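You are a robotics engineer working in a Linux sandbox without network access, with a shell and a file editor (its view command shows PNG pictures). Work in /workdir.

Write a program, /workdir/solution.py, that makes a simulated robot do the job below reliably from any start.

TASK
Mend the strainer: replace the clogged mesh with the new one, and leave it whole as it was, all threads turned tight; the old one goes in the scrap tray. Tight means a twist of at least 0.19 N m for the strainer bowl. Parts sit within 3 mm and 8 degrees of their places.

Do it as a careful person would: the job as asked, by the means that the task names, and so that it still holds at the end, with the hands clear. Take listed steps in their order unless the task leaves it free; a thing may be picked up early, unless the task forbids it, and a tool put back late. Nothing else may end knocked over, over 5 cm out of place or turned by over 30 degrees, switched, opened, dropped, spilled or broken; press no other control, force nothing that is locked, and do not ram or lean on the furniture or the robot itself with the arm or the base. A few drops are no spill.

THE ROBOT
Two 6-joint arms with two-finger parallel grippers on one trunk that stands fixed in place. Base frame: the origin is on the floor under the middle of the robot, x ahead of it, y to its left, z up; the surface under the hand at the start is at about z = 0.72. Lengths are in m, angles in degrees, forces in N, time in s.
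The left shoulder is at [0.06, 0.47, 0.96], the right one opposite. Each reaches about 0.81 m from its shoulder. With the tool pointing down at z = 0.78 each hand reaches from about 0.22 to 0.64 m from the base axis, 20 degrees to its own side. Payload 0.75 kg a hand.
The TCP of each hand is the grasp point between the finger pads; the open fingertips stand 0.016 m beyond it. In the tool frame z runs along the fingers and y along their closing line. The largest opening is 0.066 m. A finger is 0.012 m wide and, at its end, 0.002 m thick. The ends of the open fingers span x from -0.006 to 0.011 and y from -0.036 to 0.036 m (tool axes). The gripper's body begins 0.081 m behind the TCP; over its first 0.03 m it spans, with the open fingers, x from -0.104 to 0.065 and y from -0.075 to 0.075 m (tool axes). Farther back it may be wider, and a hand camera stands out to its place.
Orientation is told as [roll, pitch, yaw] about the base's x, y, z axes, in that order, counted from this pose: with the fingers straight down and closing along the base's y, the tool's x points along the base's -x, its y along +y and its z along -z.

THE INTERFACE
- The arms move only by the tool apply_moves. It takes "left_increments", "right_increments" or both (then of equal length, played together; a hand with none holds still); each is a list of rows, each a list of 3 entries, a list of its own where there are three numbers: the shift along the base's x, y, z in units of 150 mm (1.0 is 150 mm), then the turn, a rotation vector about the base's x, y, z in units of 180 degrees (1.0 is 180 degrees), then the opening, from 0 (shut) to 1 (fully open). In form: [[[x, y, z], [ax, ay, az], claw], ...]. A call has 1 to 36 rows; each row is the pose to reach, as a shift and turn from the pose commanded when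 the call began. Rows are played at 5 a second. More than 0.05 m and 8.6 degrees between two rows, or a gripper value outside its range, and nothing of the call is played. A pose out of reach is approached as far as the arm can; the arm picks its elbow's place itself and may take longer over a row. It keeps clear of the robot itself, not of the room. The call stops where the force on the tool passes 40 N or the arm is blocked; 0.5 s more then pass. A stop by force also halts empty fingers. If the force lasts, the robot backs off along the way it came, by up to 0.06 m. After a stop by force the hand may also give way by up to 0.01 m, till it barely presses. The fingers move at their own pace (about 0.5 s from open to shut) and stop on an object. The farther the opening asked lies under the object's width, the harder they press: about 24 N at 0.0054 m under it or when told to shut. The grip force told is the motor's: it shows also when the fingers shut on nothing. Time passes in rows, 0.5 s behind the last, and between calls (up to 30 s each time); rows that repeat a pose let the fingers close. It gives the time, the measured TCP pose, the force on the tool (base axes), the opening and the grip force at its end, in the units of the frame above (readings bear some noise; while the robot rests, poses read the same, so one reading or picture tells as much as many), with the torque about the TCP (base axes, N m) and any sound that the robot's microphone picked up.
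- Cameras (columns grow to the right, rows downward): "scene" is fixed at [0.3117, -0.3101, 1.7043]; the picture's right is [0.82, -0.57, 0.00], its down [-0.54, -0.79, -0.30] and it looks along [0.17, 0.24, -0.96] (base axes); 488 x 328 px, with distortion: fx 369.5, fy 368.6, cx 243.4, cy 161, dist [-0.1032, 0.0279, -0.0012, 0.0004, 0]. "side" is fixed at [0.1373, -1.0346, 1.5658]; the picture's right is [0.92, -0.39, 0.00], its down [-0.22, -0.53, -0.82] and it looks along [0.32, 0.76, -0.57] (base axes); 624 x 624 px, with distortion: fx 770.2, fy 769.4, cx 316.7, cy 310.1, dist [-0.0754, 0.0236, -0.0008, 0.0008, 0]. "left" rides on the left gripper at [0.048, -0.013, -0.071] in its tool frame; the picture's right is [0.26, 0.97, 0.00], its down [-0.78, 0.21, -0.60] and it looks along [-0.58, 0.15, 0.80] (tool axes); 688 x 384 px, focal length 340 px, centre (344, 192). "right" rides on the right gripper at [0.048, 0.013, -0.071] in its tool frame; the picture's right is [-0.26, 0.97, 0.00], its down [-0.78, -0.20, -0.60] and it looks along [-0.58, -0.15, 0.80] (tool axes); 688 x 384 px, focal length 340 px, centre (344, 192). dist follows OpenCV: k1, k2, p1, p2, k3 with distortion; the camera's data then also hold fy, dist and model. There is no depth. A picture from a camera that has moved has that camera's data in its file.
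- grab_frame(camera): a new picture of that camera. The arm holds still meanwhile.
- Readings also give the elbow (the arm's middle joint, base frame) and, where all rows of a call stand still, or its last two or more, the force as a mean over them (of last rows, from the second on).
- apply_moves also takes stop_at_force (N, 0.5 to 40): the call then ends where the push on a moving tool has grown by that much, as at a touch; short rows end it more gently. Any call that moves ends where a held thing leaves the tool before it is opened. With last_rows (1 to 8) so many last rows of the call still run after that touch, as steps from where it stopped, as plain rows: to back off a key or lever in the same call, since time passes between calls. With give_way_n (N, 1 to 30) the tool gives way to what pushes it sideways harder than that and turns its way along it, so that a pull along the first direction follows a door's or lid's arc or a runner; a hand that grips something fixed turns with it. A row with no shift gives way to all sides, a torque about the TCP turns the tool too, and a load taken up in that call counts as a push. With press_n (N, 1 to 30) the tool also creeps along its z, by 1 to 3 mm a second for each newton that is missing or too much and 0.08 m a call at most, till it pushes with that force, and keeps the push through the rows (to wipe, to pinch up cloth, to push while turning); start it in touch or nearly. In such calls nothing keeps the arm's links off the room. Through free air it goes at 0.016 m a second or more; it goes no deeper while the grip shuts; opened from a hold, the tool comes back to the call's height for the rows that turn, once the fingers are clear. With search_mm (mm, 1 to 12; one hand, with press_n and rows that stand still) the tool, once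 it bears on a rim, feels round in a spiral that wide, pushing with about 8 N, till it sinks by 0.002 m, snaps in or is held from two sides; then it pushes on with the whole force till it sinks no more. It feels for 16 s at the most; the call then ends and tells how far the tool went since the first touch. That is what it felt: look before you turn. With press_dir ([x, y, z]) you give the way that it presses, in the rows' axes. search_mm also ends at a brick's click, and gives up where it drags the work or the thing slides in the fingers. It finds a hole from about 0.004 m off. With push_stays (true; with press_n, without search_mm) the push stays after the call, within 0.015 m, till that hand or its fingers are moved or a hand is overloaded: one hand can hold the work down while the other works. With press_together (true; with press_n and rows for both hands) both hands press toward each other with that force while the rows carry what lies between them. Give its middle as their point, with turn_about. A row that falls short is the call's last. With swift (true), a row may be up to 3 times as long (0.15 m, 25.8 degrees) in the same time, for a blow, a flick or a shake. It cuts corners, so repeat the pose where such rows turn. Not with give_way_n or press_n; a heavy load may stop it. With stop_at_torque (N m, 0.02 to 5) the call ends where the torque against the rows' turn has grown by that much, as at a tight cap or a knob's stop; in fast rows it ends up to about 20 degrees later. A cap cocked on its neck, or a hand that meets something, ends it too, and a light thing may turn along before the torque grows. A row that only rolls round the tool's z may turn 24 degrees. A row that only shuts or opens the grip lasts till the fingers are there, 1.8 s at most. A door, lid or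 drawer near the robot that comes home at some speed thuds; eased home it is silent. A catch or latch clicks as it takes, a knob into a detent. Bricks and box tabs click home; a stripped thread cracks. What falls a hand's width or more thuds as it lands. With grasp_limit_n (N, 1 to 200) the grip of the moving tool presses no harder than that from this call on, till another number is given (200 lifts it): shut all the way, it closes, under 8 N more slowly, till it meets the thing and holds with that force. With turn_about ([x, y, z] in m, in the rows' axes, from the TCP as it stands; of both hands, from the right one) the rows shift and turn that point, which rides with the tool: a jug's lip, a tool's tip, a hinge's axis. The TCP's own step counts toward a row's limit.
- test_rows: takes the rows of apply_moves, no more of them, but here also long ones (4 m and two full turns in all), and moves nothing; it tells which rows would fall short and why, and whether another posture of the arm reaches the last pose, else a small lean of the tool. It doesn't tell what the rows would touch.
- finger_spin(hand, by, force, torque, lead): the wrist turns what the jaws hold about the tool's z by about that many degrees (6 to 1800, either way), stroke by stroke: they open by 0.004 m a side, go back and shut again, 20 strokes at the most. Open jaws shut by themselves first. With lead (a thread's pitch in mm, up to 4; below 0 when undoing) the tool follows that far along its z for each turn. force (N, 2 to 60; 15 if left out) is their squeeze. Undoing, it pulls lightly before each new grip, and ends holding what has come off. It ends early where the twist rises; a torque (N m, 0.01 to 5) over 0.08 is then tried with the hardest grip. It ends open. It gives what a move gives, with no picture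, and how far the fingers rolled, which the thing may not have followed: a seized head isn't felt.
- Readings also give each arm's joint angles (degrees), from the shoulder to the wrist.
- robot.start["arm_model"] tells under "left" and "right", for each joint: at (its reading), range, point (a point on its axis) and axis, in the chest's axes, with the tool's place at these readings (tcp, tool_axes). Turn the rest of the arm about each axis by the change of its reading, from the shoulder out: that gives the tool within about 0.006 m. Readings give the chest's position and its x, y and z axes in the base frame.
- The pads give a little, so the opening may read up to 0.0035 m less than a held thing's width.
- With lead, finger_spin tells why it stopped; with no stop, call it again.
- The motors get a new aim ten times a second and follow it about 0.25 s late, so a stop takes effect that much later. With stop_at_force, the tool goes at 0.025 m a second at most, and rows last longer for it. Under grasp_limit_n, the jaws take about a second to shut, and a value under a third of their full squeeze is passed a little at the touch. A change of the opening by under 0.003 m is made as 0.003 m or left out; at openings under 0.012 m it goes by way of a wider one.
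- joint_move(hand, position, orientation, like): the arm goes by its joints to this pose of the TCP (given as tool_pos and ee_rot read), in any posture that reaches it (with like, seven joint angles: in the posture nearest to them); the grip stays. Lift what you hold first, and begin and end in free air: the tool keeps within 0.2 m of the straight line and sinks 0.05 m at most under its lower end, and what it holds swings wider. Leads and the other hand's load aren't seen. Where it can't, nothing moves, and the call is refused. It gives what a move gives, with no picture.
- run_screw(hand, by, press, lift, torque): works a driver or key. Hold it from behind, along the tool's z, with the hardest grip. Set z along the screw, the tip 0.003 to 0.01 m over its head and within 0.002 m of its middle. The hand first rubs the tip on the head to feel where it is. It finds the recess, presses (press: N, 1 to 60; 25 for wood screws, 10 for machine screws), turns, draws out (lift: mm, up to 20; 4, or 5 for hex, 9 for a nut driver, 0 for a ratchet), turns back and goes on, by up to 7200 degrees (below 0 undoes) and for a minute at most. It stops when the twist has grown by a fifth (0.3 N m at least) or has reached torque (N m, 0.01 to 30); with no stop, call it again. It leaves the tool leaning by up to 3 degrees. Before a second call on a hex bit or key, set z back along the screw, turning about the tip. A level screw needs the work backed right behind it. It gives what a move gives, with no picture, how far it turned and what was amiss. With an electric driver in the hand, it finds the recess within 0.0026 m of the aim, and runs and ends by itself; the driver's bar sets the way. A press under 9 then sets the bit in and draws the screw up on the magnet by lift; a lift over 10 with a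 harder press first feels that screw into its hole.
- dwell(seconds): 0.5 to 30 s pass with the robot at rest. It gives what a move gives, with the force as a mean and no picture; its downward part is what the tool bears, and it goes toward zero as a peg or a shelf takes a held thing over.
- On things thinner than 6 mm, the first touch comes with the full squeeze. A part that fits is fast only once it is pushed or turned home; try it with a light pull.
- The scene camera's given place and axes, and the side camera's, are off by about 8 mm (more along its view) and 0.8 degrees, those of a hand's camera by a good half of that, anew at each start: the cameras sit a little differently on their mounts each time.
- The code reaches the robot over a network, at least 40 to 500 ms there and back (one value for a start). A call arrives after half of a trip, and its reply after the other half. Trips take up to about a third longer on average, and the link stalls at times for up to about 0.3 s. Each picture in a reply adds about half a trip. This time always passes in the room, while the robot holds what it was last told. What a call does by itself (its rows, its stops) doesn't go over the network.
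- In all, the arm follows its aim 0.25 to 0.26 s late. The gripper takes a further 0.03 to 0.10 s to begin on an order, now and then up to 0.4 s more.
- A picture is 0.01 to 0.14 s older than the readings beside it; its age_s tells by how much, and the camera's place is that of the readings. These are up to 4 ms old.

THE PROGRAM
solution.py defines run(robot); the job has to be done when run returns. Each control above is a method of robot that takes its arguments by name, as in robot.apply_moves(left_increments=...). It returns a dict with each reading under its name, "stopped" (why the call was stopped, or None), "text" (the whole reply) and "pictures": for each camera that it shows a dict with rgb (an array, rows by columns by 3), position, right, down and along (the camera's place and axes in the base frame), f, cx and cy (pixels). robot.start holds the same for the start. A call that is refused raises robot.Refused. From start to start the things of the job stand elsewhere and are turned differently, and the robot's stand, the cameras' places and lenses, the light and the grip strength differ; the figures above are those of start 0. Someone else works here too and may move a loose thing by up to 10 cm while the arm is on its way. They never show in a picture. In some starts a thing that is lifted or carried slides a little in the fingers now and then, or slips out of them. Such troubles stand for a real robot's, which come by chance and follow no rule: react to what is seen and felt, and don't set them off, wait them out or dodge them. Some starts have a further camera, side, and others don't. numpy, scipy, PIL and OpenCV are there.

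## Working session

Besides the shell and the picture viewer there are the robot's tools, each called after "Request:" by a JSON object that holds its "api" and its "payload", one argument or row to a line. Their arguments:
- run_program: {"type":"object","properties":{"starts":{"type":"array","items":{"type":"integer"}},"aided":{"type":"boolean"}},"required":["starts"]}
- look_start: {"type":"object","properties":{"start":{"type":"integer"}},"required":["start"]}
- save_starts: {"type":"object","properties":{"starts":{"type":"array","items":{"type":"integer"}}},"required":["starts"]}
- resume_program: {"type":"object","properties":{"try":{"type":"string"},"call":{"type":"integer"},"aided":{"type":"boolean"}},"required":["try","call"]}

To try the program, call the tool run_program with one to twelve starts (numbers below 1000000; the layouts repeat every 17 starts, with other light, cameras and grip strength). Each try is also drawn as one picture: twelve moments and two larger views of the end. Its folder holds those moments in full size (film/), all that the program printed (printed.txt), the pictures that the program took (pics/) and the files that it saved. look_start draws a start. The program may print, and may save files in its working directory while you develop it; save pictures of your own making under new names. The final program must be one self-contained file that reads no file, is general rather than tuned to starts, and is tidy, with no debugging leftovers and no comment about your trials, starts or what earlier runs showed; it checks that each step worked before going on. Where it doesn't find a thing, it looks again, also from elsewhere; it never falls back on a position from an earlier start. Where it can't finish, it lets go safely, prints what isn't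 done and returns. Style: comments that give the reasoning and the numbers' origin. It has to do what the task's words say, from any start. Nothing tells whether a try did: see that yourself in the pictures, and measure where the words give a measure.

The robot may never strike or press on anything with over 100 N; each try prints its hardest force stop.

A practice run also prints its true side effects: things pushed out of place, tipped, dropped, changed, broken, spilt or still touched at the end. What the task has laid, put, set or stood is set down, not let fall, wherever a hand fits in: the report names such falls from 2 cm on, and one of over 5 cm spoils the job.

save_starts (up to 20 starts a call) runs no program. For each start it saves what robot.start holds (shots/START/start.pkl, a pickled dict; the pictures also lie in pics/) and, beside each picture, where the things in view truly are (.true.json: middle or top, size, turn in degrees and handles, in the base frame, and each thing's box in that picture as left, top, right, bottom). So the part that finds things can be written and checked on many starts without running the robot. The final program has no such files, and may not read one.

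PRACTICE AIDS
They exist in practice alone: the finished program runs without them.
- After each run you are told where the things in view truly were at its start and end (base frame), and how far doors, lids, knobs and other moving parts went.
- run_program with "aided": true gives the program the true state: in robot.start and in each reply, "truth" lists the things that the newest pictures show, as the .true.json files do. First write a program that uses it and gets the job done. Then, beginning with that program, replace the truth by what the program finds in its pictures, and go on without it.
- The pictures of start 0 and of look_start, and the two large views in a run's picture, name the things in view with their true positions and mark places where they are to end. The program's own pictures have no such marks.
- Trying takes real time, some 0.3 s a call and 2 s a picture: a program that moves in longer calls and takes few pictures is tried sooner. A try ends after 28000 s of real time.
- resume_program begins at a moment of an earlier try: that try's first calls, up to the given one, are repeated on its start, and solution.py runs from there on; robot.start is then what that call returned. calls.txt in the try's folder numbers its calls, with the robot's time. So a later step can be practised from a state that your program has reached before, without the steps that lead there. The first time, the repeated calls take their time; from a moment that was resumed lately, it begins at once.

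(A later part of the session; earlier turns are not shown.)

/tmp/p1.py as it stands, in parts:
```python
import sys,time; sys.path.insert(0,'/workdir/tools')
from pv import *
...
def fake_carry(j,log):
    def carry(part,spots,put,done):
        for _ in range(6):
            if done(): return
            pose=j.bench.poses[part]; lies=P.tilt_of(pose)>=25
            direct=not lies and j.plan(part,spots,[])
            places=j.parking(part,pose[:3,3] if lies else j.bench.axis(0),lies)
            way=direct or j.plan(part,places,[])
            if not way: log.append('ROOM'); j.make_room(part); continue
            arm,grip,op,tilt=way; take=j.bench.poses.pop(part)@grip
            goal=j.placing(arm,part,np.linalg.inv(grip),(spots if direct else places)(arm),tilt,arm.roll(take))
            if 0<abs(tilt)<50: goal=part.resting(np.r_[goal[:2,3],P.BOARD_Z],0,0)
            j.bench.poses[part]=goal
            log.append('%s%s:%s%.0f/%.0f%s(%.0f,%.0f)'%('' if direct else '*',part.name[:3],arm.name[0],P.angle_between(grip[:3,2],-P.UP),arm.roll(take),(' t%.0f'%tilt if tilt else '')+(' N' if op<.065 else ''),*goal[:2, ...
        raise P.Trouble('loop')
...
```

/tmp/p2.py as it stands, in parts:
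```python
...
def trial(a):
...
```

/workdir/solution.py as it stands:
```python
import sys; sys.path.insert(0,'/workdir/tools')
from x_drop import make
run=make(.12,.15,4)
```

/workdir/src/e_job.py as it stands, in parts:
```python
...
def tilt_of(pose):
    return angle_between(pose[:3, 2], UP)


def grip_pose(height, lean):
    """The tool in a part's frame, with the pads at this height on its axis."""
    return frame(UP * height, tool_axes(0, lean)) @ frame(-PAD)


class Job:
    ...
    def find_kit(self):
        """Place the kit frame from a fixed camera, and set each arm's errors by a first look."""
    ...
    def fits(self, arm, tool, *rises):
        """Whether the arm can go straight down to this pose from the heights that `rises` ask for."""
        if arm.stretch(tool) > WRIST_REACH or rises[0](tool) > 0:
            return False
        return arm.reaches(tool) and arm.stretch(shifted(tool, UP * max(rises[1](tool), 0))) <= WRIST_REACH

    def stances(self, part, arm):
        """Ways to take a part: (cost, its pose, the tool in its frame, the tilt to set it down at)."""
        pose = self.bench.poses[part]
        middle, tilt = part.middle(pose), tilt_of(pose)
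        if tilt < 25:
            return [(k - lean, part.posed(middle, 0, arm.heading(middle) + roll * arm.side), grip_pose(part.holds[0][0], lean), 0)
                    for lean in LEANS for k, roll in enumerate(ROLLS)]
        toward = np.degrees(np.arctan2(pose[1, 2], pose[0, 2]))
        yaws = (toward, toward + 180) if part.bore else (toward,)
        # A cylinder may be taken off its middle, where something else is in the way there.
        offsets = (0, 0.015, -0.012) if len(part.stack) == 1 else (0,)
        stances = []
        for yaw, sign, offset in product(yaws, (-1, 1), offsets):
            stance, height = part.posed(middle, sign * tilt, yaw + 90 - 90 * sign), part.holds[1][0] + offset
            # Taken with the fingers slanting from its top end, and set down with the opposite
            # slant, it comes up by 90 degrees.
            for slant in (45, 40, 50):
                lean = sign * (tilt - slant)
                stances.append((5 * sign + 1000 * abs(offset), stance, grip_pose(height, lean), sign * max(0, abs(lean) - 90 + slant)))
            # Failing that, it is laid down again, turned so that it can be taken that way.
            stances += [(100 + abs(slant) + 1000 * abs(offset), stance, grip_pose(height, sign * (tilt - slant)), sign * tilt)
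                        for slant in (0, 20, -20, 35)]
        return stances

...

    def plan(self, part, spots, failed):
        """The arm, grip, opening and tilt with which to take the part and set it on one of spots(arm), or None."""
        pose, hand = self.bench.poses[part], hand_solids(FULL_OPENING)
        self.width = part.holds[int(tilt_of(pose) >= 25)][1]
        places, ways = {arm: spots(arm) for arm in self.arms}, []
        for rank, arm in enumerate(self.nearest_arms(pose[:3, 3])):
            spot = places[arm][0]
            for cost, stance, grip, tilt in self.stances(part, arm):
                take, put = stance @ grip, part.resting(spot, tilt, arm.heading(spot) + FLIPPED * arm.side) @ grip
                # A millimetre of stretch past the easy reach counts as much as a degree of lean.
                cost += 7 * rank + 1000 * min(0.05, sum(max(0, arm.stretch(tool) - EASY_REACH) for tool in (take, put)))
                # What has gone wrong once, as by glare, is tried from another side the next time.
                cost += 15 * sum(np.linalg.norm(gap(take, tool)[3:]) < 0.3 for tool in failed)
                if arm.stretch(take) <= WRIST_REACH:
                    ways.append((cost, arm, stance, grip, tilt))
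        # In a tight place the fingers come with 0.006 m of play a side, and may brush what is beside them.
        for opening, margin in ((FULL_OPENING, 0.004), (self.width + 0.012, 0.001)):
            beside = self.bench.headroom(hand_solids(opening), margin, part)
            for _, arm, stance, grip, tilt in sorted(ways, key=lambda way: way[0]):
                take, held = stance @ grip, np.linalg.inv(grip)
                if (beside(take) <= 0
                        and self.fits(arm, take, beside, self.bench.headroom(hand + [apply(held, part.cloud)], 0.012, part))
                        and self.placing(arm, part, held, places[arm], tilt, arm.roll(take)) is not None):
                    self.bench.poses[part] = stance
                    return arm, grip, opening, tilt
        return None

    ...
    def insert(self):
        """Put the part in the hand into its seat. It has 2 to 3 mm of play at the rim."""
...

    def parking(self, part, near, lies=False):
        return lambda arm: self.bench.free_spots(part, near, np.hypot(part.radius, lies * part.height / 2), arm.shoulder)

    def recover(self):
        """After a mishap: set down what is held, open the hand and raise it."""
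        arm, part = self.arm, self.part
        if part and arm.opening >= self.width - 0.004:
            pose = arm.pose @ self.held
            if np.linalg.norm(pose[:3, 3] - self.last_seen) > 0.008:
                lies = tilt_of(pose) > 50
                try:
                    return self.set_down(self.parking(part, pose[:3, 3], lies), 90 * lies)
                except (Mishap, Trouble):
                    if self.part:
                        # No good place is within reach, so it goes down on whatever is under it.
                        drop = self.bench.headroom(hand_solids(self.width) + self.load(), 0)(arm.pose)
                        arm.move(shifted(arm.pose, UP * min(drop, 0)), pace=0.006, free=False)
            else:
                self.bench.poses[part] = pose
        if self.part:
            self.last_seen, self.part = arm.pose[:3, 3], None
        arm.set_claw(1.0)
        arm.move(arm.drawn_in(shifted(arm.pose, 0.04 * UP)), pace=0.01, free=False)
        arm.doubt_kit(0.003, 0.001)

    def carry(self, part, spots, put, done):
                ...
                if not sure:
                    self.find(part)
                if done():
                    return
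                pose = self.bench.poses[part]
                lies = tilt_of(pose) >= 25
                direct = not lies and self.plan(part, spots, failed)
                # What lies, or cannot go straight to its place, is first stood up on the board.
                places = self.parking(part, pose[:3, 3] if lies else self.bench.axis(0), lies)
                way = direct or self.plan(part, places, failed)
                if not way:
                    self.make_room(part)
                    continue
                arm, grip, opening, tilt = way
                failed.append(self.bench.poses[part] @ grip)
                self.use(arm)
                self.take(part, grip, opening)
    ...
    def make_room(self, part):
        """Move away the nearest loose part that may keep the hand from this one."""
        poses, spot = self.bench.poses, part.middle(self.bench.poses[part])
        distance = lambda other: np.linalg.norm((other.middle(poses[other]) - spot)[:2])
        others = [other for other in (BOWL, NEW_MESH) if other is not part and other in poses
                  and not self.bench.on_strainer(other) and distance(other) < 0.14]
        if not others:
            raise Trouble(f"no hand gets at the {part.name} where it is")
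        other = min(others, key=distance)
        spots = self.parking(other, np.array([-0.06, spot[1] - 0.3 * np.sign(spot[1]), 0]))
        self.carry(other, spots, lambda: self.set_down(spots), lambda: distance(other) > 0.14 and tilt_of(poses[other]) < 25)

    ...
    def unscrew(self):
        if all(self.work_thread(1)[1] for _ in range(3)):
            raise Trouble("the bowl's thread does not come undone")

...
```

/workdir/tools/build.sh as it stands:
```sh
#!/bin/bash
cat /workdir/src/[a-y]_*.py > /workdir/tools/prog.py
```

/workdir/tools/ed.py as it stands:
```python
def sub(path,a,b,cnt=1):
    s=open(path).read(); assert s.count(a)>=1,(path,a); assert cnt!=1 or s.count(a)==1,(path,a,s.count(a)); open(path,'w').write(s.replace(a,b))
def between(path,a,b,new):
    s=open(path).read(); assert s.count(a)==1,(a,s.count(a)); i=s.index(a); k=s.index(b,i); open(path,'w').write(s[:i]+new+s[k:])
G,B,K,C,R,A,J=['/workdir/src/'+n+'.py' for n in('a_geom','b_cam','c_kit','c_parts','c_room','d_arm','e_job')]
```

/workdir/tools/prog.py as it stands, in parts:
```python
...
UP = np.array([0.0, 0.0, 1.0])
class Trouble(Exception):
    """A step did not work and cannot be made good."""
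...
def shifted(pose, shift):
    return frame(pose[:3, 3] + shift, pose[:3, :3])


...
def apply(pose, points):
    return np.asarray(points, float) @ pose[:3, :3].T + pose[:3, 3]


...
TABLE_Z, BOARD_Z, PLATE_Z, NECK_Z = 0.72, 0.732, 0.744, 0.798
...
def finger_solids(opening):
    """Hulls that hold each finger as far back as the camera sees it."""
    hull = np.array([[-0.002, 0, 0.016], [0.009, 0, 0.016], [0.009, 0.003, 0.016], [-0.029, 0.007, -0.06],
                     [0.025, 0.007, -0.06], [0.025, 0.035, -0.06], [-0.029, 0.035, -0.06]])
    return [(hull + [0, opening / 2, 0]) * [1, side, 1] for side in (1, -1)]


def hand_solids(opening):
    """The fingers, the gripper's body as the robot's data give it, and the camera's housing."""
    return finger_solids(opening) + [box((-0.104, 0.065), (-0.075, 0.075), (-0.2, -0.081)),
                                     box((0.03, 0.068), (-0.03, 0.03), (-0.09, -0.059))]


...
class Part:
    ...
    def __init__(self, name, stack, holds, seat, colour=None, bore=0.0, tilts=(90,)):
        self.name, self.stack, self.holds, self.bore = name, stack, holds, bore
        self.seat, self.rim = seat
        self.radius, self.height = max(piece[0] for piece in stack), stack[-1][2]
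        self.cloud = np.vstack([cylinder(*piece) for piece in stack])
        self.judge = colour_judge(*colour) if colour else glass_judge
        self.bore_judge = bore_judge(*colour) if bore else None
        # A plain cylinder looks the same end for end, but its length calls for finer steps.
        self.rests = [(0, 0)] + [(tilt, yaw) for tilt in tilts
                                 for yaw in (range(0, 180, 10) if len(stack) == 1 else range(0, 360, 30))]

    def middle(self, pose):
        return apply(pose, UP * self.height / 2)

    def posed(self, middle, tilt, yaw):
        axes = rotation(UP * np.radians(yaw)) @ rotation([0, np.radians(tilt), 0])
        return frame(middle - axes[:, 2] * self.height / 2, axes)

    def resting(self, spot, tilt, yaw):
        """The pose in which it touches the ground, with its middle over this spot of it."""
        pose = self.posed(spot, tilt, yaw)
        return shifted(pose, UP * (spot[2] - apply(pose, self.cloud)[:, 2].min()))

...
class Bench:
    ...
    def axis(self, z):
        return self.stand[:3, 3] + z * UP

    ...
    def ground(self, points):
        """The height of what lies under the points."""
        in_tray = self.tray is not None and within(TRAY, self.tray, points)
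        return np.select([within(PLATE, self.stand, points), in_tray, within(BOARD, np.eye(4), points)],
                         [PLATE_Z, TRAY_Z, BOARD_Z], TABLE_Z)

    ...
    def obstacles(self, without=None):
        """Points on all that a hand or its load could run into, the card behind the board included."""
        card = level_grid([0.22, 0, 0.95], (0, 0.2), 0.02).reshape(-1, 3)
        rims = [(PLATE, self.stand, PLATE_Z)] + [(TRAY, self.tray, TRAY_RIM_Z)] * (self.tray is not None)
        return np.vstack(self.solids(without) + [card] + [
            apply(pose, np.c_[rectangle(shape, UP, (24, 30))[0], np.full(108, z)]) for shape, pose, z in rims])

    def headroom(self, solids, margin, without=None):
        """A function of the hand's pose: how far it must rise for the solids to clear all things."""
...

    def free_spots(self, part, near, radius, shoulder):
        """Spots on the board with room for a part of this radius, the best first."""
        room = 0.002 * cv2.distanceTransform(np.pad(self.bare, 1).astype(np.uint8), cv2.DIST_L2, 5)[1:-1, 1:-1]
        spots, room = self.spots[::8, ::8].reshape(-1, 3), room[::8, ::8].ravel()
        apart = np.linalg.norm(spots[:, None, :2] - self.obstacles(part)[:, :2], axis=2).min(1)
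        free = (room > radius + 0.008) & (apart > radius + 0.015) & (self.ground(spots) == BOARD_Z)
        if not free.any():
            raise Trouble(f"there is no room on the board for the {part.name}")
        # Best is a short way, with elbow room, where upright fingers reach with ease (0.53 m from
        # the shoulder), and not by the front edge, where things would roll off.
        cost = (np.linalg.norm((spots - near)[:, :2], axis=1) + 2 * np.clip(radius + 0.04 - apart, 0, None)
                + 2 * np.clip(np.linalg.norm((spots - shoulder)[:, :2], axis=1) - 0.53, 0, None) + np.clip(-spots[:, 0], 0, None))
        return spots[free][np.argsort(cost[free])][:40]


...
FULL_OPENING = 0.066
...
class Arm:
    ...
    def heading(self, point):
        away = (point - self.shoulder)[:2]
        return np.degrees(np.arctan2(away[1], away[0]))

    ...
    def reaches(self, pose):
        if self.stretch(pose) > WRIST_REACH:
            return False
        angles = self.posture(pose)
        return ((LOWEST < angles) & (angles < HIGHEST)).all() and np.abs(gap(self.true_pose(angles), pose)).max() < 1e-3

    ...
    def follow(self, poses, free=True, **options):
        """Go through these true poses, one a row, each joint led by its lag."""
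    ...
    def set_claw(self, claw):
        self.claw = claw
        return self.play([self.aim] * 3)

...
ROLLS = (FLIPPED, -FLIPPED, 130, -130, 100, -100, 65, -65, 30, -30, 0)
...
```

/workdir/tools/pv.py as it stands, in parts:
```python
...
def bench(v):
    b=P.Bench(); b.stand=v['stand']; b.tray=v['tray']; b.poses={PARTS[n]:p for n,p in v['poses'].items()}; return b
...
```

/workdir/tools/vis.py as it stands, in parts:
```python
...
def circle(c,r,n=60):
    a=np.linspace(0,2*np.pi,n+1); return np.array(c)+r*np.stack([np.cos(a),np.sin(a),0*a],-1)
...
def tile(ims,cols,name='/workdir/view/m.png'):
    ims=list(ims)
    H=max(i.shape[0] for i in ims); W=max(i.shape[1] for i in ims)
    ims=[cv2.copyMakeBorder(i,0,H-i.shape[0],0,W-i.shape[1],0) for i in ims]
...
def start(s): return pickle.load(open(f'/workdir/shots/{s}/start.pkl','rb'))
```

```bash
cd /workdir; grep -l "held thing left" runs/*/printed.txt; for f in $(grep -l "held thing left" runs/0[23]*/printed.txt); do echo "## $f"; grep -A8 "held thing left" $f | cut -c1-200 | head -12; done; echo; grep -H "SLID" runs/02[6-9]*/printed.txt runs/03[0-4]*/printed.txt | cut -c1-170; ls runs | wc -l; ls runs | cut -c1-3 | uniq -c | tr '\n' ' '
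```

```text
runs/010_start3/printed.txt
runs/024_start104/printed.txt
runs/028_start163/printed.txt
runs/033_start228/printed.txt
runs/033_start231/printed.txt
runs/035_start250/printed.txt
## runs/024_start104/printed.txt
go 63 right [ -1.31  -2.7  937.  ] miss [-0.17 -0.53 -6.86 -0.36  0.29 -0.07] F [7.1 5.9 3. ] tau [0.44 0.1  0.87] lag [ 0.34 -1.16  0.4   0.    0.    0.  ] w 0.0 stopped in row 9 (right hand): the he
EVENT stop strainer bowl stopped in row 9 (right hand): the held thing left the tool; the commanded pose is now the measured one 0.0 ["right joints allow a turn about the tool's z of: [10.0, -330.0]",
  look#15 call 64 stop strainer bowl right hits 79 / 79 stand [-0.4  -1.07  0.1 ] change [ 0.25 -0.02  0.21 -0.03 -0.1  -0.06] sd [1.   1.01 0.48]
     truth strainer bowl [  0.    0.  792.5] 0 stand [0. 0.] -90.0
     in hand off [  0.13   0.96 -77.84]
EVENT slide strainer bowl stop [  0.13   0.96 -77.84] 0 0.0
go 66 right [-23.14 -23.96 970.16] miss [ 1.48  0.21  3.3   0.33 -0.48 -0.11] F [-0.3  0.7 -0.2] tau [-0.37 -0.16 -0.06] lag [ 0.14 -1.3  -0.1   0.11  0.13 -0.01] w 0.066 None
  look#16 call 67 lost strainer bowl right hits 154 / 162 stand [-0.46 -0.84  0.09] change [-0.38  0.44  0.74  0.08 -0.17  0.12] sd [1.04 1.04 0.63]
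     truth strainer bowl [  0.    0.  792.5] 0 stand [0. 0.] -90.0
go 68 right [-132.9 -269.9  989.8] miss [ 1.55 -0.74  8.89  0.48 -0.1  -0.27] F [-0.3 -0.3 -0.2] tau [ 0.04  0.04 -0.09] lag [ 0.67 -1.06  1.07 -0.4  -1.4   0.37] w 0.066 None
## runs/028_start163/printed.txt
    go c231 t671 bring [0.5 145.2 860.6] miss [-1.3 -0.0 -2.8] F [-4.1 2.1 -0.5] w 0.0 st 0.470 lag [-0.1 -0.9 -0.6] STOP stopped in row 8 (left hand): the held thing left the tool; the commanded pose
Trying again: the bowl slipped out of the fingers.
    go c233 t676 recover [-0.0 144.9 897.6] miss [-1.8 0.5 -2.9] F [2.6 -1.5 -0.2] w 0.0659 st 0.480 lag [-0.1 -1.3 -0.8] 
    go c235 t681 travel [-38.1 175.0 923.0] miss [0.9 -0.6 2.0] F [3.0 -2.9 0.7] w 0.0659 st 0.364 lag [0.0 -1.1 -0.1] 
look#51 c236 survey left 174/174 ok chg [0.1 -0.0 0.0] stand [-0.5 -1.4] true [0.0 0.0] -90.0
  search bowl merit 0.90 at [7.6 152.4 779.3] tilt 0 err [-1.4 0.4 3.3] truetilt 0
    go c237 t686 travel [-61.6 126.4 923.0] miss [-1.2 0.3 0.1] F [-3.5 3.3 -2.1] w 0.0659 st 0.372 lag [-0.0 -1.0 -0.5] 
look#52 c238 survey left 141/151 ok chg [0.0 -0.4 0.0] stand [-0.4 -1.3] true [0.0 0.0] -90.0
  FOUND bowl at [7.8 150.4 777.6] tilt 0 err [-1.2 -1.6 1.6] truetilt 0
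## runs/033_start228/printed.txt
    go c172 t456 main [-0.0 -75.3 941.0] miss [1.2 -0.4 1.3] F [2.7 1.1 0.0] w 0.0 st 0.471 lag [-0.0 -1.4 -0.2] STOP stopped in row 9 (right hand): the held thing left the tool; the commanded pose is
look#45 c173 main right 74/74 ok chg [-0.0 -0.0 0.1] stand [-0.5 -0.5] true [-0.0 0.0] -90.0
  feel bowl slid 0.0 [0.1, 0.13] at [3.2 -73.5 894.9] tilt 0 err [-22.8 45.5 131.9] truetilt 98
    go c174 t459 main [-0.0 -135.3 891.0] miss [3.1 -0.1 0.3] F [3.9 1.6 1.9] w 0.0 st 0.422 lag [0.0 -1.6 0.2] 
    go c175 t463 bring [-3.0 -136.2 843.8] miss [1.8 0.4 3.4] F [-2.2 -1.4 0.3] w 0.0 st 0.405 lag [-0.0 -1.0 -0.2] 
MISHAP the bowl slipped out of the fingers
    go c177 t468 recover [-1.1 -135.7 887.2] miss [-0.1 -0.0 -1.5] F [1.7 0.4 -0.9] w 0.0659 st 0.416 lag [-0.1 -1.5 -0.4] 
    go c179 t473 travel [-40.6 -164.4 920.5] miss [0.8 -0.2 3.9] F [-0.2 0.6 0.1] w 0.0659 st 0.291 lag [0.1 -0.6 -0.2] 
look#46 c180 survey right 176/190 ok chg [-0.0 0.5 -0.4] stand [-0.5 -0.6] true [-0.0 0.0] -90.0
## runs/033_start231/printed.txt
    go c177 t546 take [4.4 141.6 854.0] miss [1.2 1.3 -0.4] F [-2.5 0.3 -0.9] w 0.0 st 0.490 lag [-0.3 -1.3 -0.7] STOP stopped in row 5 (left hand): the held thing left the tool; the commanded pose is
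MISHAP the bowl slipped out of the fingers
    go c179 t551 recover [5.6 142.9 893.7] miss [-1.2 -0.3 -2.7] F [6.7 -5.3 0.0] w 0.0659 st 0.500 lag [-0.2 -1.7 -0.8] 
    go c181 t558 travel [-37.5 173.7 930.9] miss [1.0 -0.4 4.4] F [2.5 -0.2 -0.4] w 0.0659 st 0.366 lag [-0.0 -1.0 -0.3] 
look#41 c182 survey left 191/191 ok chg [-0.1 0.3 0.1] stand [-0.5 -1.1] true [0.0 0.0] -90.0
  search bowl merit 0.94 at [2.5 142.7 779.3] tilt 0 err [-0.5 1.7 3.3] truetilt 0
    go c183 t564 travel [-73.0 120.4 930.9] miss [0.1 1.1 -0.2] F [1.6 -1.0 -1.2] w 0.0659 st 0.369 lag [0.0 -1.1 -0.6] 
look#42 c184 survey left 133/148 ok chg [0.1 -1.2 -0.3] stand [-0.5 -1.1] true [0.0 0.0] -90.0
  FOUND bowl at [2.1 140.2 776.9] tilt 0 err [-0.9 -0.8 0.9] truetilt 0
## runs/035_start250/printed.txt
    go c147 t415 move [-1.0 -134.7 859.2] miss [-1.3 0.6 -2.1] F [1.6 1.4 1.0] w 0.0 st 0.471 lag [-0.1 -0.8 0.5] STOP stopped in row 20 (right hand): the held thing left the tool; the commanded pose 
Trying again: the bowl slipped out of the fingers.
    go c149 t420 move [-2.8 -134.3 897.1] miss [3.7 3.1 5.5] F [5.6 3.1 1.1] w 0.0659 st 0.480 lag [-0.1 -1.4 0.9] 
    go c151 t425 move [-36.5 -168.9 919.8] miss [-0.1 -0.7 -0.9] F [0.7 0.3 -2.4] w 0.0659 st 0.399 lag [-0.1 -1.2 -0.3] 
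look#33 c152 survey right 145/160 ok chg [0.6 1.4 -0.1] stand [-1.1 -0.3] true [0.0 0.0] -90.0
  search bowl merit 0.58 at [1.3 -95.8 756.0] tilt 89 err [-1.7 29.2 -20.0] truetilt 0
    go c153 t431 move [-62.7 -95.1 939.1] miss [0.6 -1.9 -1.2] F [0.4 -0.3 -2.0] w 0.0659 st 0.432 lag [0.1 -1.2 -0.4] 
look#34 c154 survey right 162/196 ok chg [0.4 0.2 -0.9] stand [-1.0 -1.0] true [0.0 0.0] -90.0
    go c155 t436 move [0.2 -169.1 935.6] miss [-2.1 -0.6 -4.6] F [-3.4 -1.0 -2.0] w 0.0659 st 0.441 lag [-0.1 -1.4 -0.7] 

runs/026_start3/printed.txt:  feel clogged mesh SLID 4.3 [0.76, 0.76] at [69.3 -251.0 795.1] tilt 3 err [-0.7 -1.0 0.1] truetilt 3
runs/026_start3/printed.txt:  feel bowl SLID 5.0 [0.36, 0.49] at [-1.4 -3.7 834.9] tilt 3 err [-1.4 -3.7 -2.1] truetilt 0
runs/027_start137/printed.txt:  feel clogged mesh SLID 4.3 [0.58, 0.76] at [-1.6 0.9 847.3] tilt 2 err [-0.6 0.9 0.3] truetilt 3
runs/027_start143/printed.txt:  feel new mesh SLID 5.0 [0.77, 0.77] at [25.6 228.1 792.1] tilt 1 err [-0.4 1.1 -0.9] truetilt 0
runs/027_start145/printed.txt:  feel clogged mesh SLID 4.2 [0.55, 0.55] at [164.8 -241.8 877.0] tilt 1 err [1.8 -0.8 2.0] truetilt 1
runs/028_start155/printed.txt:  feel bowl SLID 4.1 [0.33, 0.49] at [-0.6 2.5 929.6] tilt 3 err [0.4 2.5 -1.4] truetilt 0
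runs/028_start155/printed.txt:  feel bowl SLID 8.5 [0.43, 0.61] at [-3.3 -5.1 841.6] tilt 3 err [-1.3 -3.1 -4.4] truetilt 3
runs/028_start162/printed.txt:  feel clogged mesh SLID 5.6 [0.66, 0.72] at [-1.7 -0.4 848.9] tilt 5 err [-0.7 1.6 -0.1] truetilt 4
runs/028_start163/printed.txt:  feel bowl SLID 7.9 [0.84, 0.87] at [3.0 142.0 795.7] tilt 0 err [-0.0 -1.0 0.7] truetilt 0
runs/030_start209/printed.txt:  feel bowl SLID 30.6 [0.16, 0.37] at [4.3 -3.2 900.2] tilt 2 err [2.3 12.8 2.2] truetilt 15
runs/030_start209/printed.txt:  feel bowl SLID 26.0 [0.33, 0.51] at [0.9 -18.2 855.5] tilt 18 err [0.9 8.8 -3.5] truetilt 31
runs/030_start209/printed.txt:  feel bowl SLID 7.1 [0.54, 0.6] at [10.6 -10.5 842.5] tilt 2 err [6.6 19.5 -8.5] truetilt 40
runs/030_start216/printed.txt:  feel bowl SLID 4.0 [0.6, 0.76] at [3.1 -132.7 842.5] tilt 3 err [-0.9 -3.7 -0.5] truetilt 1
runs/033_start222/printed.txt:  feel bowl SLID 4.6 [0.54, 0.55] at [-49.1 -148.4 800.7] tilt 0 err [0.9 1.6 -4.3] truetilt 0
runs/033_start222/printed.txt:  feel bowl SLID 4.6 [0.47, 0.45] at [-49.7 -149.9 853.6] tilt 1 err [0.3 1.1 0.6] truetilt 0
runs/033_start228/printed.txt:  feel bowl SLID 7.2 [0.25, 0.58] at [-0.4 -134.7 803.4] tilt 5 err [-0.4 -1.7 -0.6] truetilt 0
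runs/033_start228/printed.txt:  feel new mesh SLID 4.8 [0.59, 0.73] at [4.5 209.1 856.7] tilt 3 err [-2.5 2.1 -1.3] truetilt 1
runs/033_start231/printed.txt:  feel bowl SLID 8.4 [0.35, 0.56] at [1.2 147.8 802.6] tilt 3 err [-2.8 2.8 -1.4] truetilt 0
runs/033_start231/printed.txt:  feel bowl SLID 5.8 [0.69, 0.76] at [7.4 134.6 805.7] tilt 4 err [0.4 -0.4 0.7] truetilt 0
runs/033_start231/printed.txt:  feel bowl SLID 6.4 [0.41, 0.5] at [-23.1 100.1 901.3] tilt 3 err [1.9 -2.9 7.3] truetilt 0
runs/033_start231/printed.txt:  feel bowl SLID 7.4 [0.67, 0.57] at [4.4 138.7 795.0] tilt 0 err [0.4 0.7 -0.0] truetilt 3
runs/033_start231/printed.txt:  feel new mesh SLID 4.8 [0.53, 0.77] at [67.2 189.4 886.3] tilt 3 err [-2.8 1.4 0.3] truetilt 1
runs/033_start231/printed.txt:  feel new mesh SLID 4.6 [0.59, 0.76] at [88.1 239.1 785.5] tilt 3 err [0.1 0.1 0.5] truetilt 3
runs/033_start234/printed.txt:  feel bowl SLID 4.2 [0.62, 0.54] at [-61.5 -122.2 847.8] tilt 1 err [-1.5 -0.2 -2.2] truetilt 5
runs/033_start234/printed.txt:  feel bowl SLID 5.4 [0.56, 0.61] at [-60.4 -71.9 867.9] tilt 5 err [-0.4 1.1 -3.1] truetilt 5
80
      1 002       3 005       3 006       1 007       3 008       1 009       1 010       1 011       1 012       1 013       1 014       1 015       1 016       1 017       1 018       1 019       1 020       1 021       2 022       1 023       6 024       4 025       1 026       6 027       6 028       2 029      12 030       1 031       1 032       4 033       4 034       6 035 
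```

View /workdir/runs/035_start239/film/11_568s.png

```text
The path /workdir/runs/035_start239/film/11_568s.png does not exist. Please provide a valid path.
```

```bash
cd /workdir; cat > /tmp/p3.py <<'E'
import sys; sys.path.insert(0,'/tmp')
from p2 import *
import p2
ims=[]
orig=P.Job.plan
def plan(j,part,spots,failed):
    r=orig(j,part,spots,failed)
    if r is None and P.tilt_of(j.bench.poses[part])>25:
        hand=P.hand_solids(.066); c=[0,0,0,0,0]; best=1
        beside=j.bench.headroom(P.hand_solids(j.width+.012),.001,part); fing=j.bench.headroom(P.finger_solids(j.width+.012),.001,part)
        for arm in j.arms:
            for cost,stance,grip,tilt in j.stances(part,arm):
                take=stance@grip; held=np.linalg.inv(grip); best=min(best,fing(take))
                if fing(take)>0: continue
                c[0]+=1
                if beside(take)>0: continue
                c[1]+=1
                if not arm.reaches(take): continue
                c[2]+=1
                if not j.fits(arm,take,beside,j.bench.headroom(hand+[P.apply(held,part.cloud)],.012,part)): continue
                c[3]+=1
        im=np.full((300,260,3),255,np.uint8); px=lambda p:(int(130-(p[1]-m[1])*1e3),int(150-(p[0]-m[0])*1e3)); m=part.middle(j.bench.poses[part])
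        for p in j.bench.obstacles(part): cv2.circle(im,px(p),1,(0,0,0),-1)
        for p in P.apply(j.bench.poses[part],part.cloud): cv2.circle(im,px(p),1,(0,0,255),-1)
        cv2.putText(im,f'{CUR} {c[:4]} {best*1e3:.0f}',(2,12),0,.4,(255,0,0)); ims.append(im); raise P.Trouble('x')
    return r
P.Job.plan=plan
ls=[0,1,1,2,2,3,9,10]
for s in range(int(sys.argv[2])):
    CUR=(ls[s%8],s); trial((ls[s%8],sys.argv[1],s))
from vis import tile
tile(ims[:24],6)
E
python3 /tmp/p3.py bowl 48
```

```text
(no output)
```

View /workdir/view/m.png

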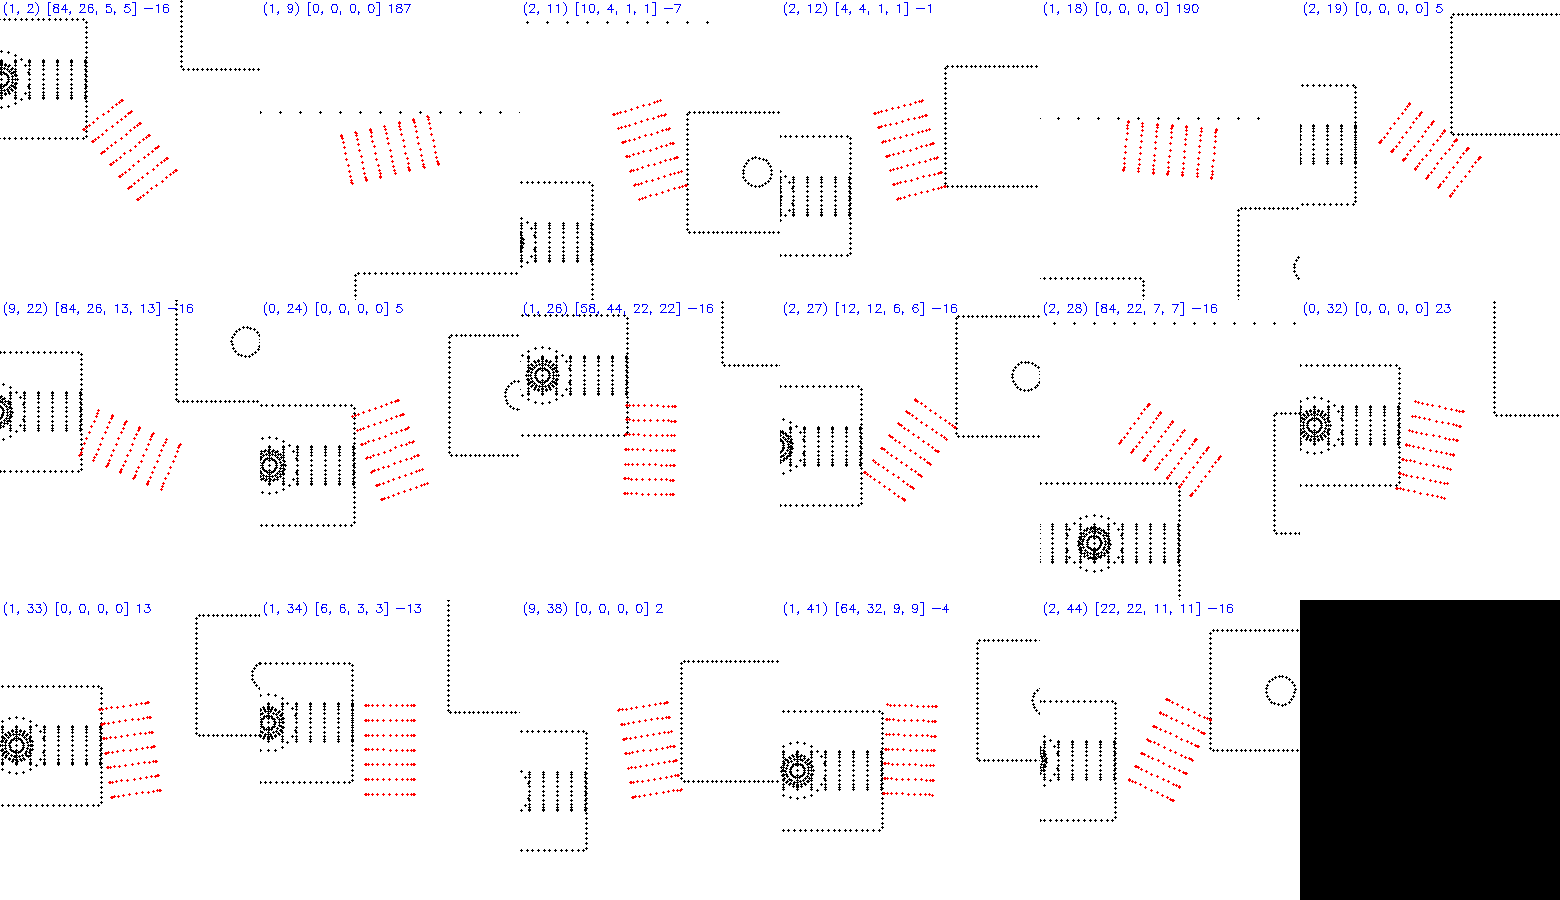

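```bash
cd /workdir; python3 - <<'E'
import sys; sys.path.insert(0,'/workdir/tools')
from ed import *
between(J,'    def stances(self, part, arm):','    def plan(self','''    def stances(self, part, pose, arm):
        """Ways to take a part: (cost, its pose, the tool in its frame, the tilt to set it down at)."""
        middle, tilt = part.middle(pose), tilt_of(pose)
        if tilt < 25:
            return [(k - lean, part.posed(middle, 0, arm.heading(middle) + roll * arm.side), grip_pose(part.holds[0][0], lean), 0)
                    for lean in LEANS for k, roll in enumerate(ROLLS)]
        toward = np.degrees(np.arctan2(pose[1, 2], pose[0, 2]))
        yaws = (toward, toward + 180) if part.bore else (toward,)
        # A cylinder may be taken off its middle, where something else is in the way there.
        heights = part.holds[1][0] + part.height * np.array([0, 0.15, -0.2, 0.28, -0.4] if len(part.stack) == 1 else [0])
        stances = []
        for yaw, sign, (rank, height) in product(yaws, (-1, 1), enumerate(heights)):
            stance = part.posed(middle, sign * tilt, yaw + 90 - 90 * sign)
            # Taken with the fingers slanting from its top end, and set down with an opposite slant
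            # of 50 degrees at most, it comes up so far that it tips onto its foot.
            for slant in (45, 40, 50, 30, 20):
                left = max(0, tilt - slant - 50)
                if left < 0.75 * part.steady and (rank < 3):
                    stances.append((5 * sign + 12 * rank + 2 * left, stance, grip_pose(height, sign * (tilt - slant)), sign * left))
            # Failing that, it is laid down again, turned so that it can be taken that way.
            stances += [(100 + abs(slant) + 12 * rank, stance, grip_pose(height, sign * (tilt - slant)), sign * tilt)
                        for slant in (0, 20, -20, 35, -35)]
        return stances

    def placing(self, arm, part, held, spots, tilt, roll):
        """A pose for the part on the first of the spots that the hand can set it down on."""
        load, hand = [apply(held, part.cloud)], hand_solids(FULL_OPENING)
        rises = self.bench.headroom(hand, 0.005, part), self.bench.headroom(hand + load, 0.012, part)
        # What stays lying gets its top end toward the shoulder; otherwise the roll changes least.
        lies = abs(tilt) > 50
        rolls = ((0, 25, -25, 50, -50) if tilt < 0 else ROLLS[:4]) if lies else ROLLS
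        rolls = sorted((arm.side * each for each in rolls), key=lambda each: abs(each - roll))
        for spot, each in product(spots[:None if lies else 40], rolls):
            pose = part.resting(spot, tilt, arm.heading(spot) + each)
            ends = apply(pose, np.outer((0.1, 0.9), UP * part.height))
            if lies and np.linalg.norm((spots[:, None] - ends)[..., :2], axis=2).min(0).max() > 0.012:
                continue
            if self.fits(arm, shifted(pose, 0.002 * UP) @ np.linalg.inv(held), *rises) and (not lies or any(
                    self.fits(arm, stance @ grip, *rises) for cost, stance, grip, _ in self.stances(part, pose, arm) if cost < 70)):
                return pose
        return None

''')
sub(J,'self.stances(part, arm):','self.stances(part, pose, arm):')
sub(J,'''    def parking(self, part, near, lies=False):
        return lambda arm: self.bench.free_spots(part, near, np.hypot(part.radius, lies * part.height / 2), arm.shoulder)
''','''    def parking(self, part, near, shun=None):
        return lambda arm: self.bench.free_spots(part, near, arm.shoulder, shun)
''')
sub(J,'self.parking(part, pose[:3, 3], lies), 90 * lies)','self.parking(part, pose[:3, 3]), 90 * lies)')
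sub(J,'self.parking(part, pose[:3, 3] if lies else self.bench.axis(0), lies)','self.parking(part, pose[:3, 3] if lies else self.bench.axis(0))')
sub(J,'spots = self.parking(other, np.array([-0.06, spot[1] - 0.3 * np.sign(spot[1]), 0]))','spots = self.parking(other, poses[other][:3, 3], shun=spot)')
between(R,'    def free_spots(self','        room = 0.002','''    def free_spots(self, part, near, shoulder, shun=None):
        """Spots on the board with room for the part to stand, the best first; none within 0.16 m of `shun`."""
''')
sub(R,'''        free = (room > radius + 0.008) & (apart > radius + 0.015) & (self.ground(spots) == BOARD_Z)
''','''        free = (room > part.radius + 0.008) & (apart > part.radius + 0.015) & (self.ground(spots) == BOARD_Z)
        if shun is not None:
            free &= np.linalg.norm((spots - shun)[:, :2], axis=1) > 0.16
''')
sub(R,'np.clip(radius + 0.04 - apart','np.clip(part.radius + 0.04 - apart')
sub(R,'[np.argsort(cost[free])][:40]','[np.argsort(cost[free])]')
sub(C,'''        self.cloud = np.vstack''','''        self.steady = np.degrees(np.arctan(2 * stack[0][0] / self.height))     # the tilt at which it falls over
        self.cloud = np.vstack''')
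sub('/tmp/p1.py','j.bench.axis(0),lies)','j.bench.axis(0))')
sub('/tmp/p3.py','j.stances(part,arm)','j.stances(part,j.bench.poses[part],arm)')
E
tools/build.sh; time python3 /tmp/p2.py "bowl,new mesh,plug,clogged mesh" 48 | cut -c1-200
```

```text
bowl ok 45 off 0 of 48 narrow 1 multi 12 room 3
   (1, 'bowl', 9) [183.  50.] 282 FAIL no hand gets at the bowl where it i ROOM
   (1, 'bowl', 18) [ 188. -111.] 265 FAIL no hand gets at the bowl where it i ROOM
   (9, 'bowl', 38) [  41. -148.] 189 FAIL no hand gets at the bowl where it i ROOM
new mesh ok 40 off 1 of 48 narrow 2 multi 5 room 8
   (1, 'new mesh', 18) [188.  88.] 265 FAIL no hand gets at the new mesh where  ROOM
   (2, 'new mesh', 19) [ 38. 135.] 223 FAIL no hand gets at the new mesh where  ROOM
   (3, 'new mesh', 21) [189. 229.] 242 FAIL no hand gets at the new mesh where  ROOM
   (1, 'new mesh', 26) [150.  79.] 228 FAIL no hand gets at the new mesh where  ROOM
   (0, 'new mesh', 32) [-43. 106.] 195 FAIL no hand gets at the new mesh where  ROOM
   (2, 'new mesh', 36) [ 34. 106.] 193 FAIL no hand gets at the new mesh where  ROOM
   (0, 'new mesh', 40) [ 13. 167.] 229 FAIL no hand gets at the new mesh where  ROOM
plug ok 31 off 1 of 48 narrow 8 multi 21 room 22
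   (1, 'plug', 1) [ 136. -110.] 298 FAIL no hand gets at the plug where it i ROOM bow:r0/-160(-30,-146) ROOM
   (1, 'plug', 2) [80. 33.] 68 FAIL no hand gets at the plug where it i ROOM
   (3, 'plug', 5) [115. -46.] 304 FAIL no hand gets at the plug where it i ROOM
   (9, 'plug', 6) [-40. -34.] 283 FAIL no hand gets at the plug where it i ROOM bow:r0/-160(-30,-194) ROOM
   (1, 'plug', 10) [  57. -105.] 336 FAIL no hand gets at the plug where it i ROOM bow:r0/-160(-62,-226) ROOM
   (10, 'plug', 15) [ 33. 104.] 119 FAIL no hand gets at the plug where it i ROOM bow:l0/160(-30,254) ROOM
   (0, 'plug', 16) [ 49. -65.] 315 FAIL no hand gets at the plug where it i ROOM bow:r0/-160(-46,-194) ROOM
   (1, 'plug', 18) [99. 17.] 232 FAIL no hand gets at the plug where it i ROOM
   (2, 'plug', 19) [ 44. -49.] 17 FAIL no hand gets at the plug where it i ROOM bow:r0/-160(-62,-178) ROOM
   (3, 'plug', 21) [ 145. -127.] 242 FAIL no hand gets at the plug where it i ROOM
   (1, 'plug', 25) [ 94. -18.] 330 FAIL no hand gets at the plug where it i ROOM
   (2, 'plug', 28) [123. -71.] 54 FAIL no hand gets at the plug where it i ROOM bow:r0/-160(-30,-146) ROOM
   (3, 'plug', 29) [166. -33.] 274 FAIL no hand gets at the plug where it i ROOM
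   (0, 'plug', 32) [ -45. -104.] 348 FAIL no hand gets at the plug where it i ROOM bow:r0/-160(-46,-274) ROOM
   (2, 'plug', 36) [ 53. -54.] 331 FAIL no hand gets at the plug where it i ROOM bow:r0/-160(-62,-178) ROOM
   (2, 'plug', 43) [ 85. -16.] 321 FAIL no hand gets at the plug where it i ROOM
clogged mesh ok 37 off 0 of 48 narrow 4 multi 4 room 12
   (9, 'clogged mesh', 6) [-40. -36.] 283 FAIL no hand gets at the clogged mesh wh ROOM bow:r0/-160(-46,-210) ROOM
   (10, 'clogged mesh', 7) [  -1. -102.] 2 FAIL no hand gets at the clogged mesh wh ROOM
   (1, 'clogged mesh', 9) [189.  51.] 282 FAIL no hand gets at the clogged mesh wh ROOM
   (10, 'clogged mesh', 15) [  43. -119.] 320 FAIL no hand gets at the clogged mesh wh ROOM
   (0, 'clogged mesh', 16) [ 105. -105.] 315 FAIL no hand gets at the clogged mesh wh ROOM bow:r0/-160(-30,-194) ROOM
   (1, 'clogged mesh', 18) [ 190. -171.] 265 FAIL no hand gets at the clogged mesh wh ROOM
   (2, 'clogged mesh', 19) [48. -7.] 260 FAIL no hand gets at the clogged mesh wh ROOM bow:r0/-160(-46,-146) ROOM
   (0, 'clogged mesh', 24) [ 189. -235.] 261 FAIL no hand gets at the clogged mesh wh ROOM
   (1, 'clogged mesh', 33) [-43. -30.] 272 FAIL no hand gets at the clogged mesh wh ROOM bow:r0/-160(-46,-194) ROOM
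   (9, 'clogged mesh', 38) [134. -96.] 301 FAIL no hand gets at the clogged mesh wh ROOM bow:r0/-160(-30,-178) ROOM
   (10, 'clogged mesh', 47) [ 111. -112.] 285 FAIL no hand gets at the clogged mesh wh ROOM
real	0m55.004s
user	1m43.415s
sys	0m5.041s
```

```bash
cd /workdir; cat > tools/x_fall.py <<'E'
# development only: lets the bowl fall on its way, again and again, to exercise finding and righting it
import sys,numpy as np, dev, prog as P
S={}
def make(steps=6,salt=0):
    def main(rb):
        rng=np.random.default_rng(int(rb.start['pictures']['right']['rgb'].sum())+salt); j=P.Job(rb); follow=P.Arm.follow
        def F(a,poses,**k):
            if S.get('armed') and j.part is P.BOWL and sys._getframe(2).f_code.co_name=='bring':
                ok=[i for i,p in enumerate(poses) if (p@j.held)[2,3]>.785 and np.hypot(*(p@j.held)[:2,3])>.015]
                if len(ok)>3:
                    S['armed']=False; follow(a,poses[:rng.choice(ok)+1],**k)
                    print('INJECT drop',dev.f((a.pose@j.held)[:3,3])); a.set_claw(1.0); return a.set_claw(0.0)
            return follow(a,poses,**k)
        P.Arm.follow=F
        j.find_kit(); j.unscrew()
        try:
            for k in range(steps):
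                S['armed']=True; (j.seat if k%2 else j.park)(P.BOWL); print('STEP DONE',k)
        except (P.Trouble,P.Mishap) as e: print('Giving up',e)
    return lambda robot: dev.run(robot,main)
E
printf "import sys; sys.path.insert(0,'/workdir/tools')\nfrom x_fall import make\nrun=make(6)\n" > solution.py
```

```text
(no output)
```

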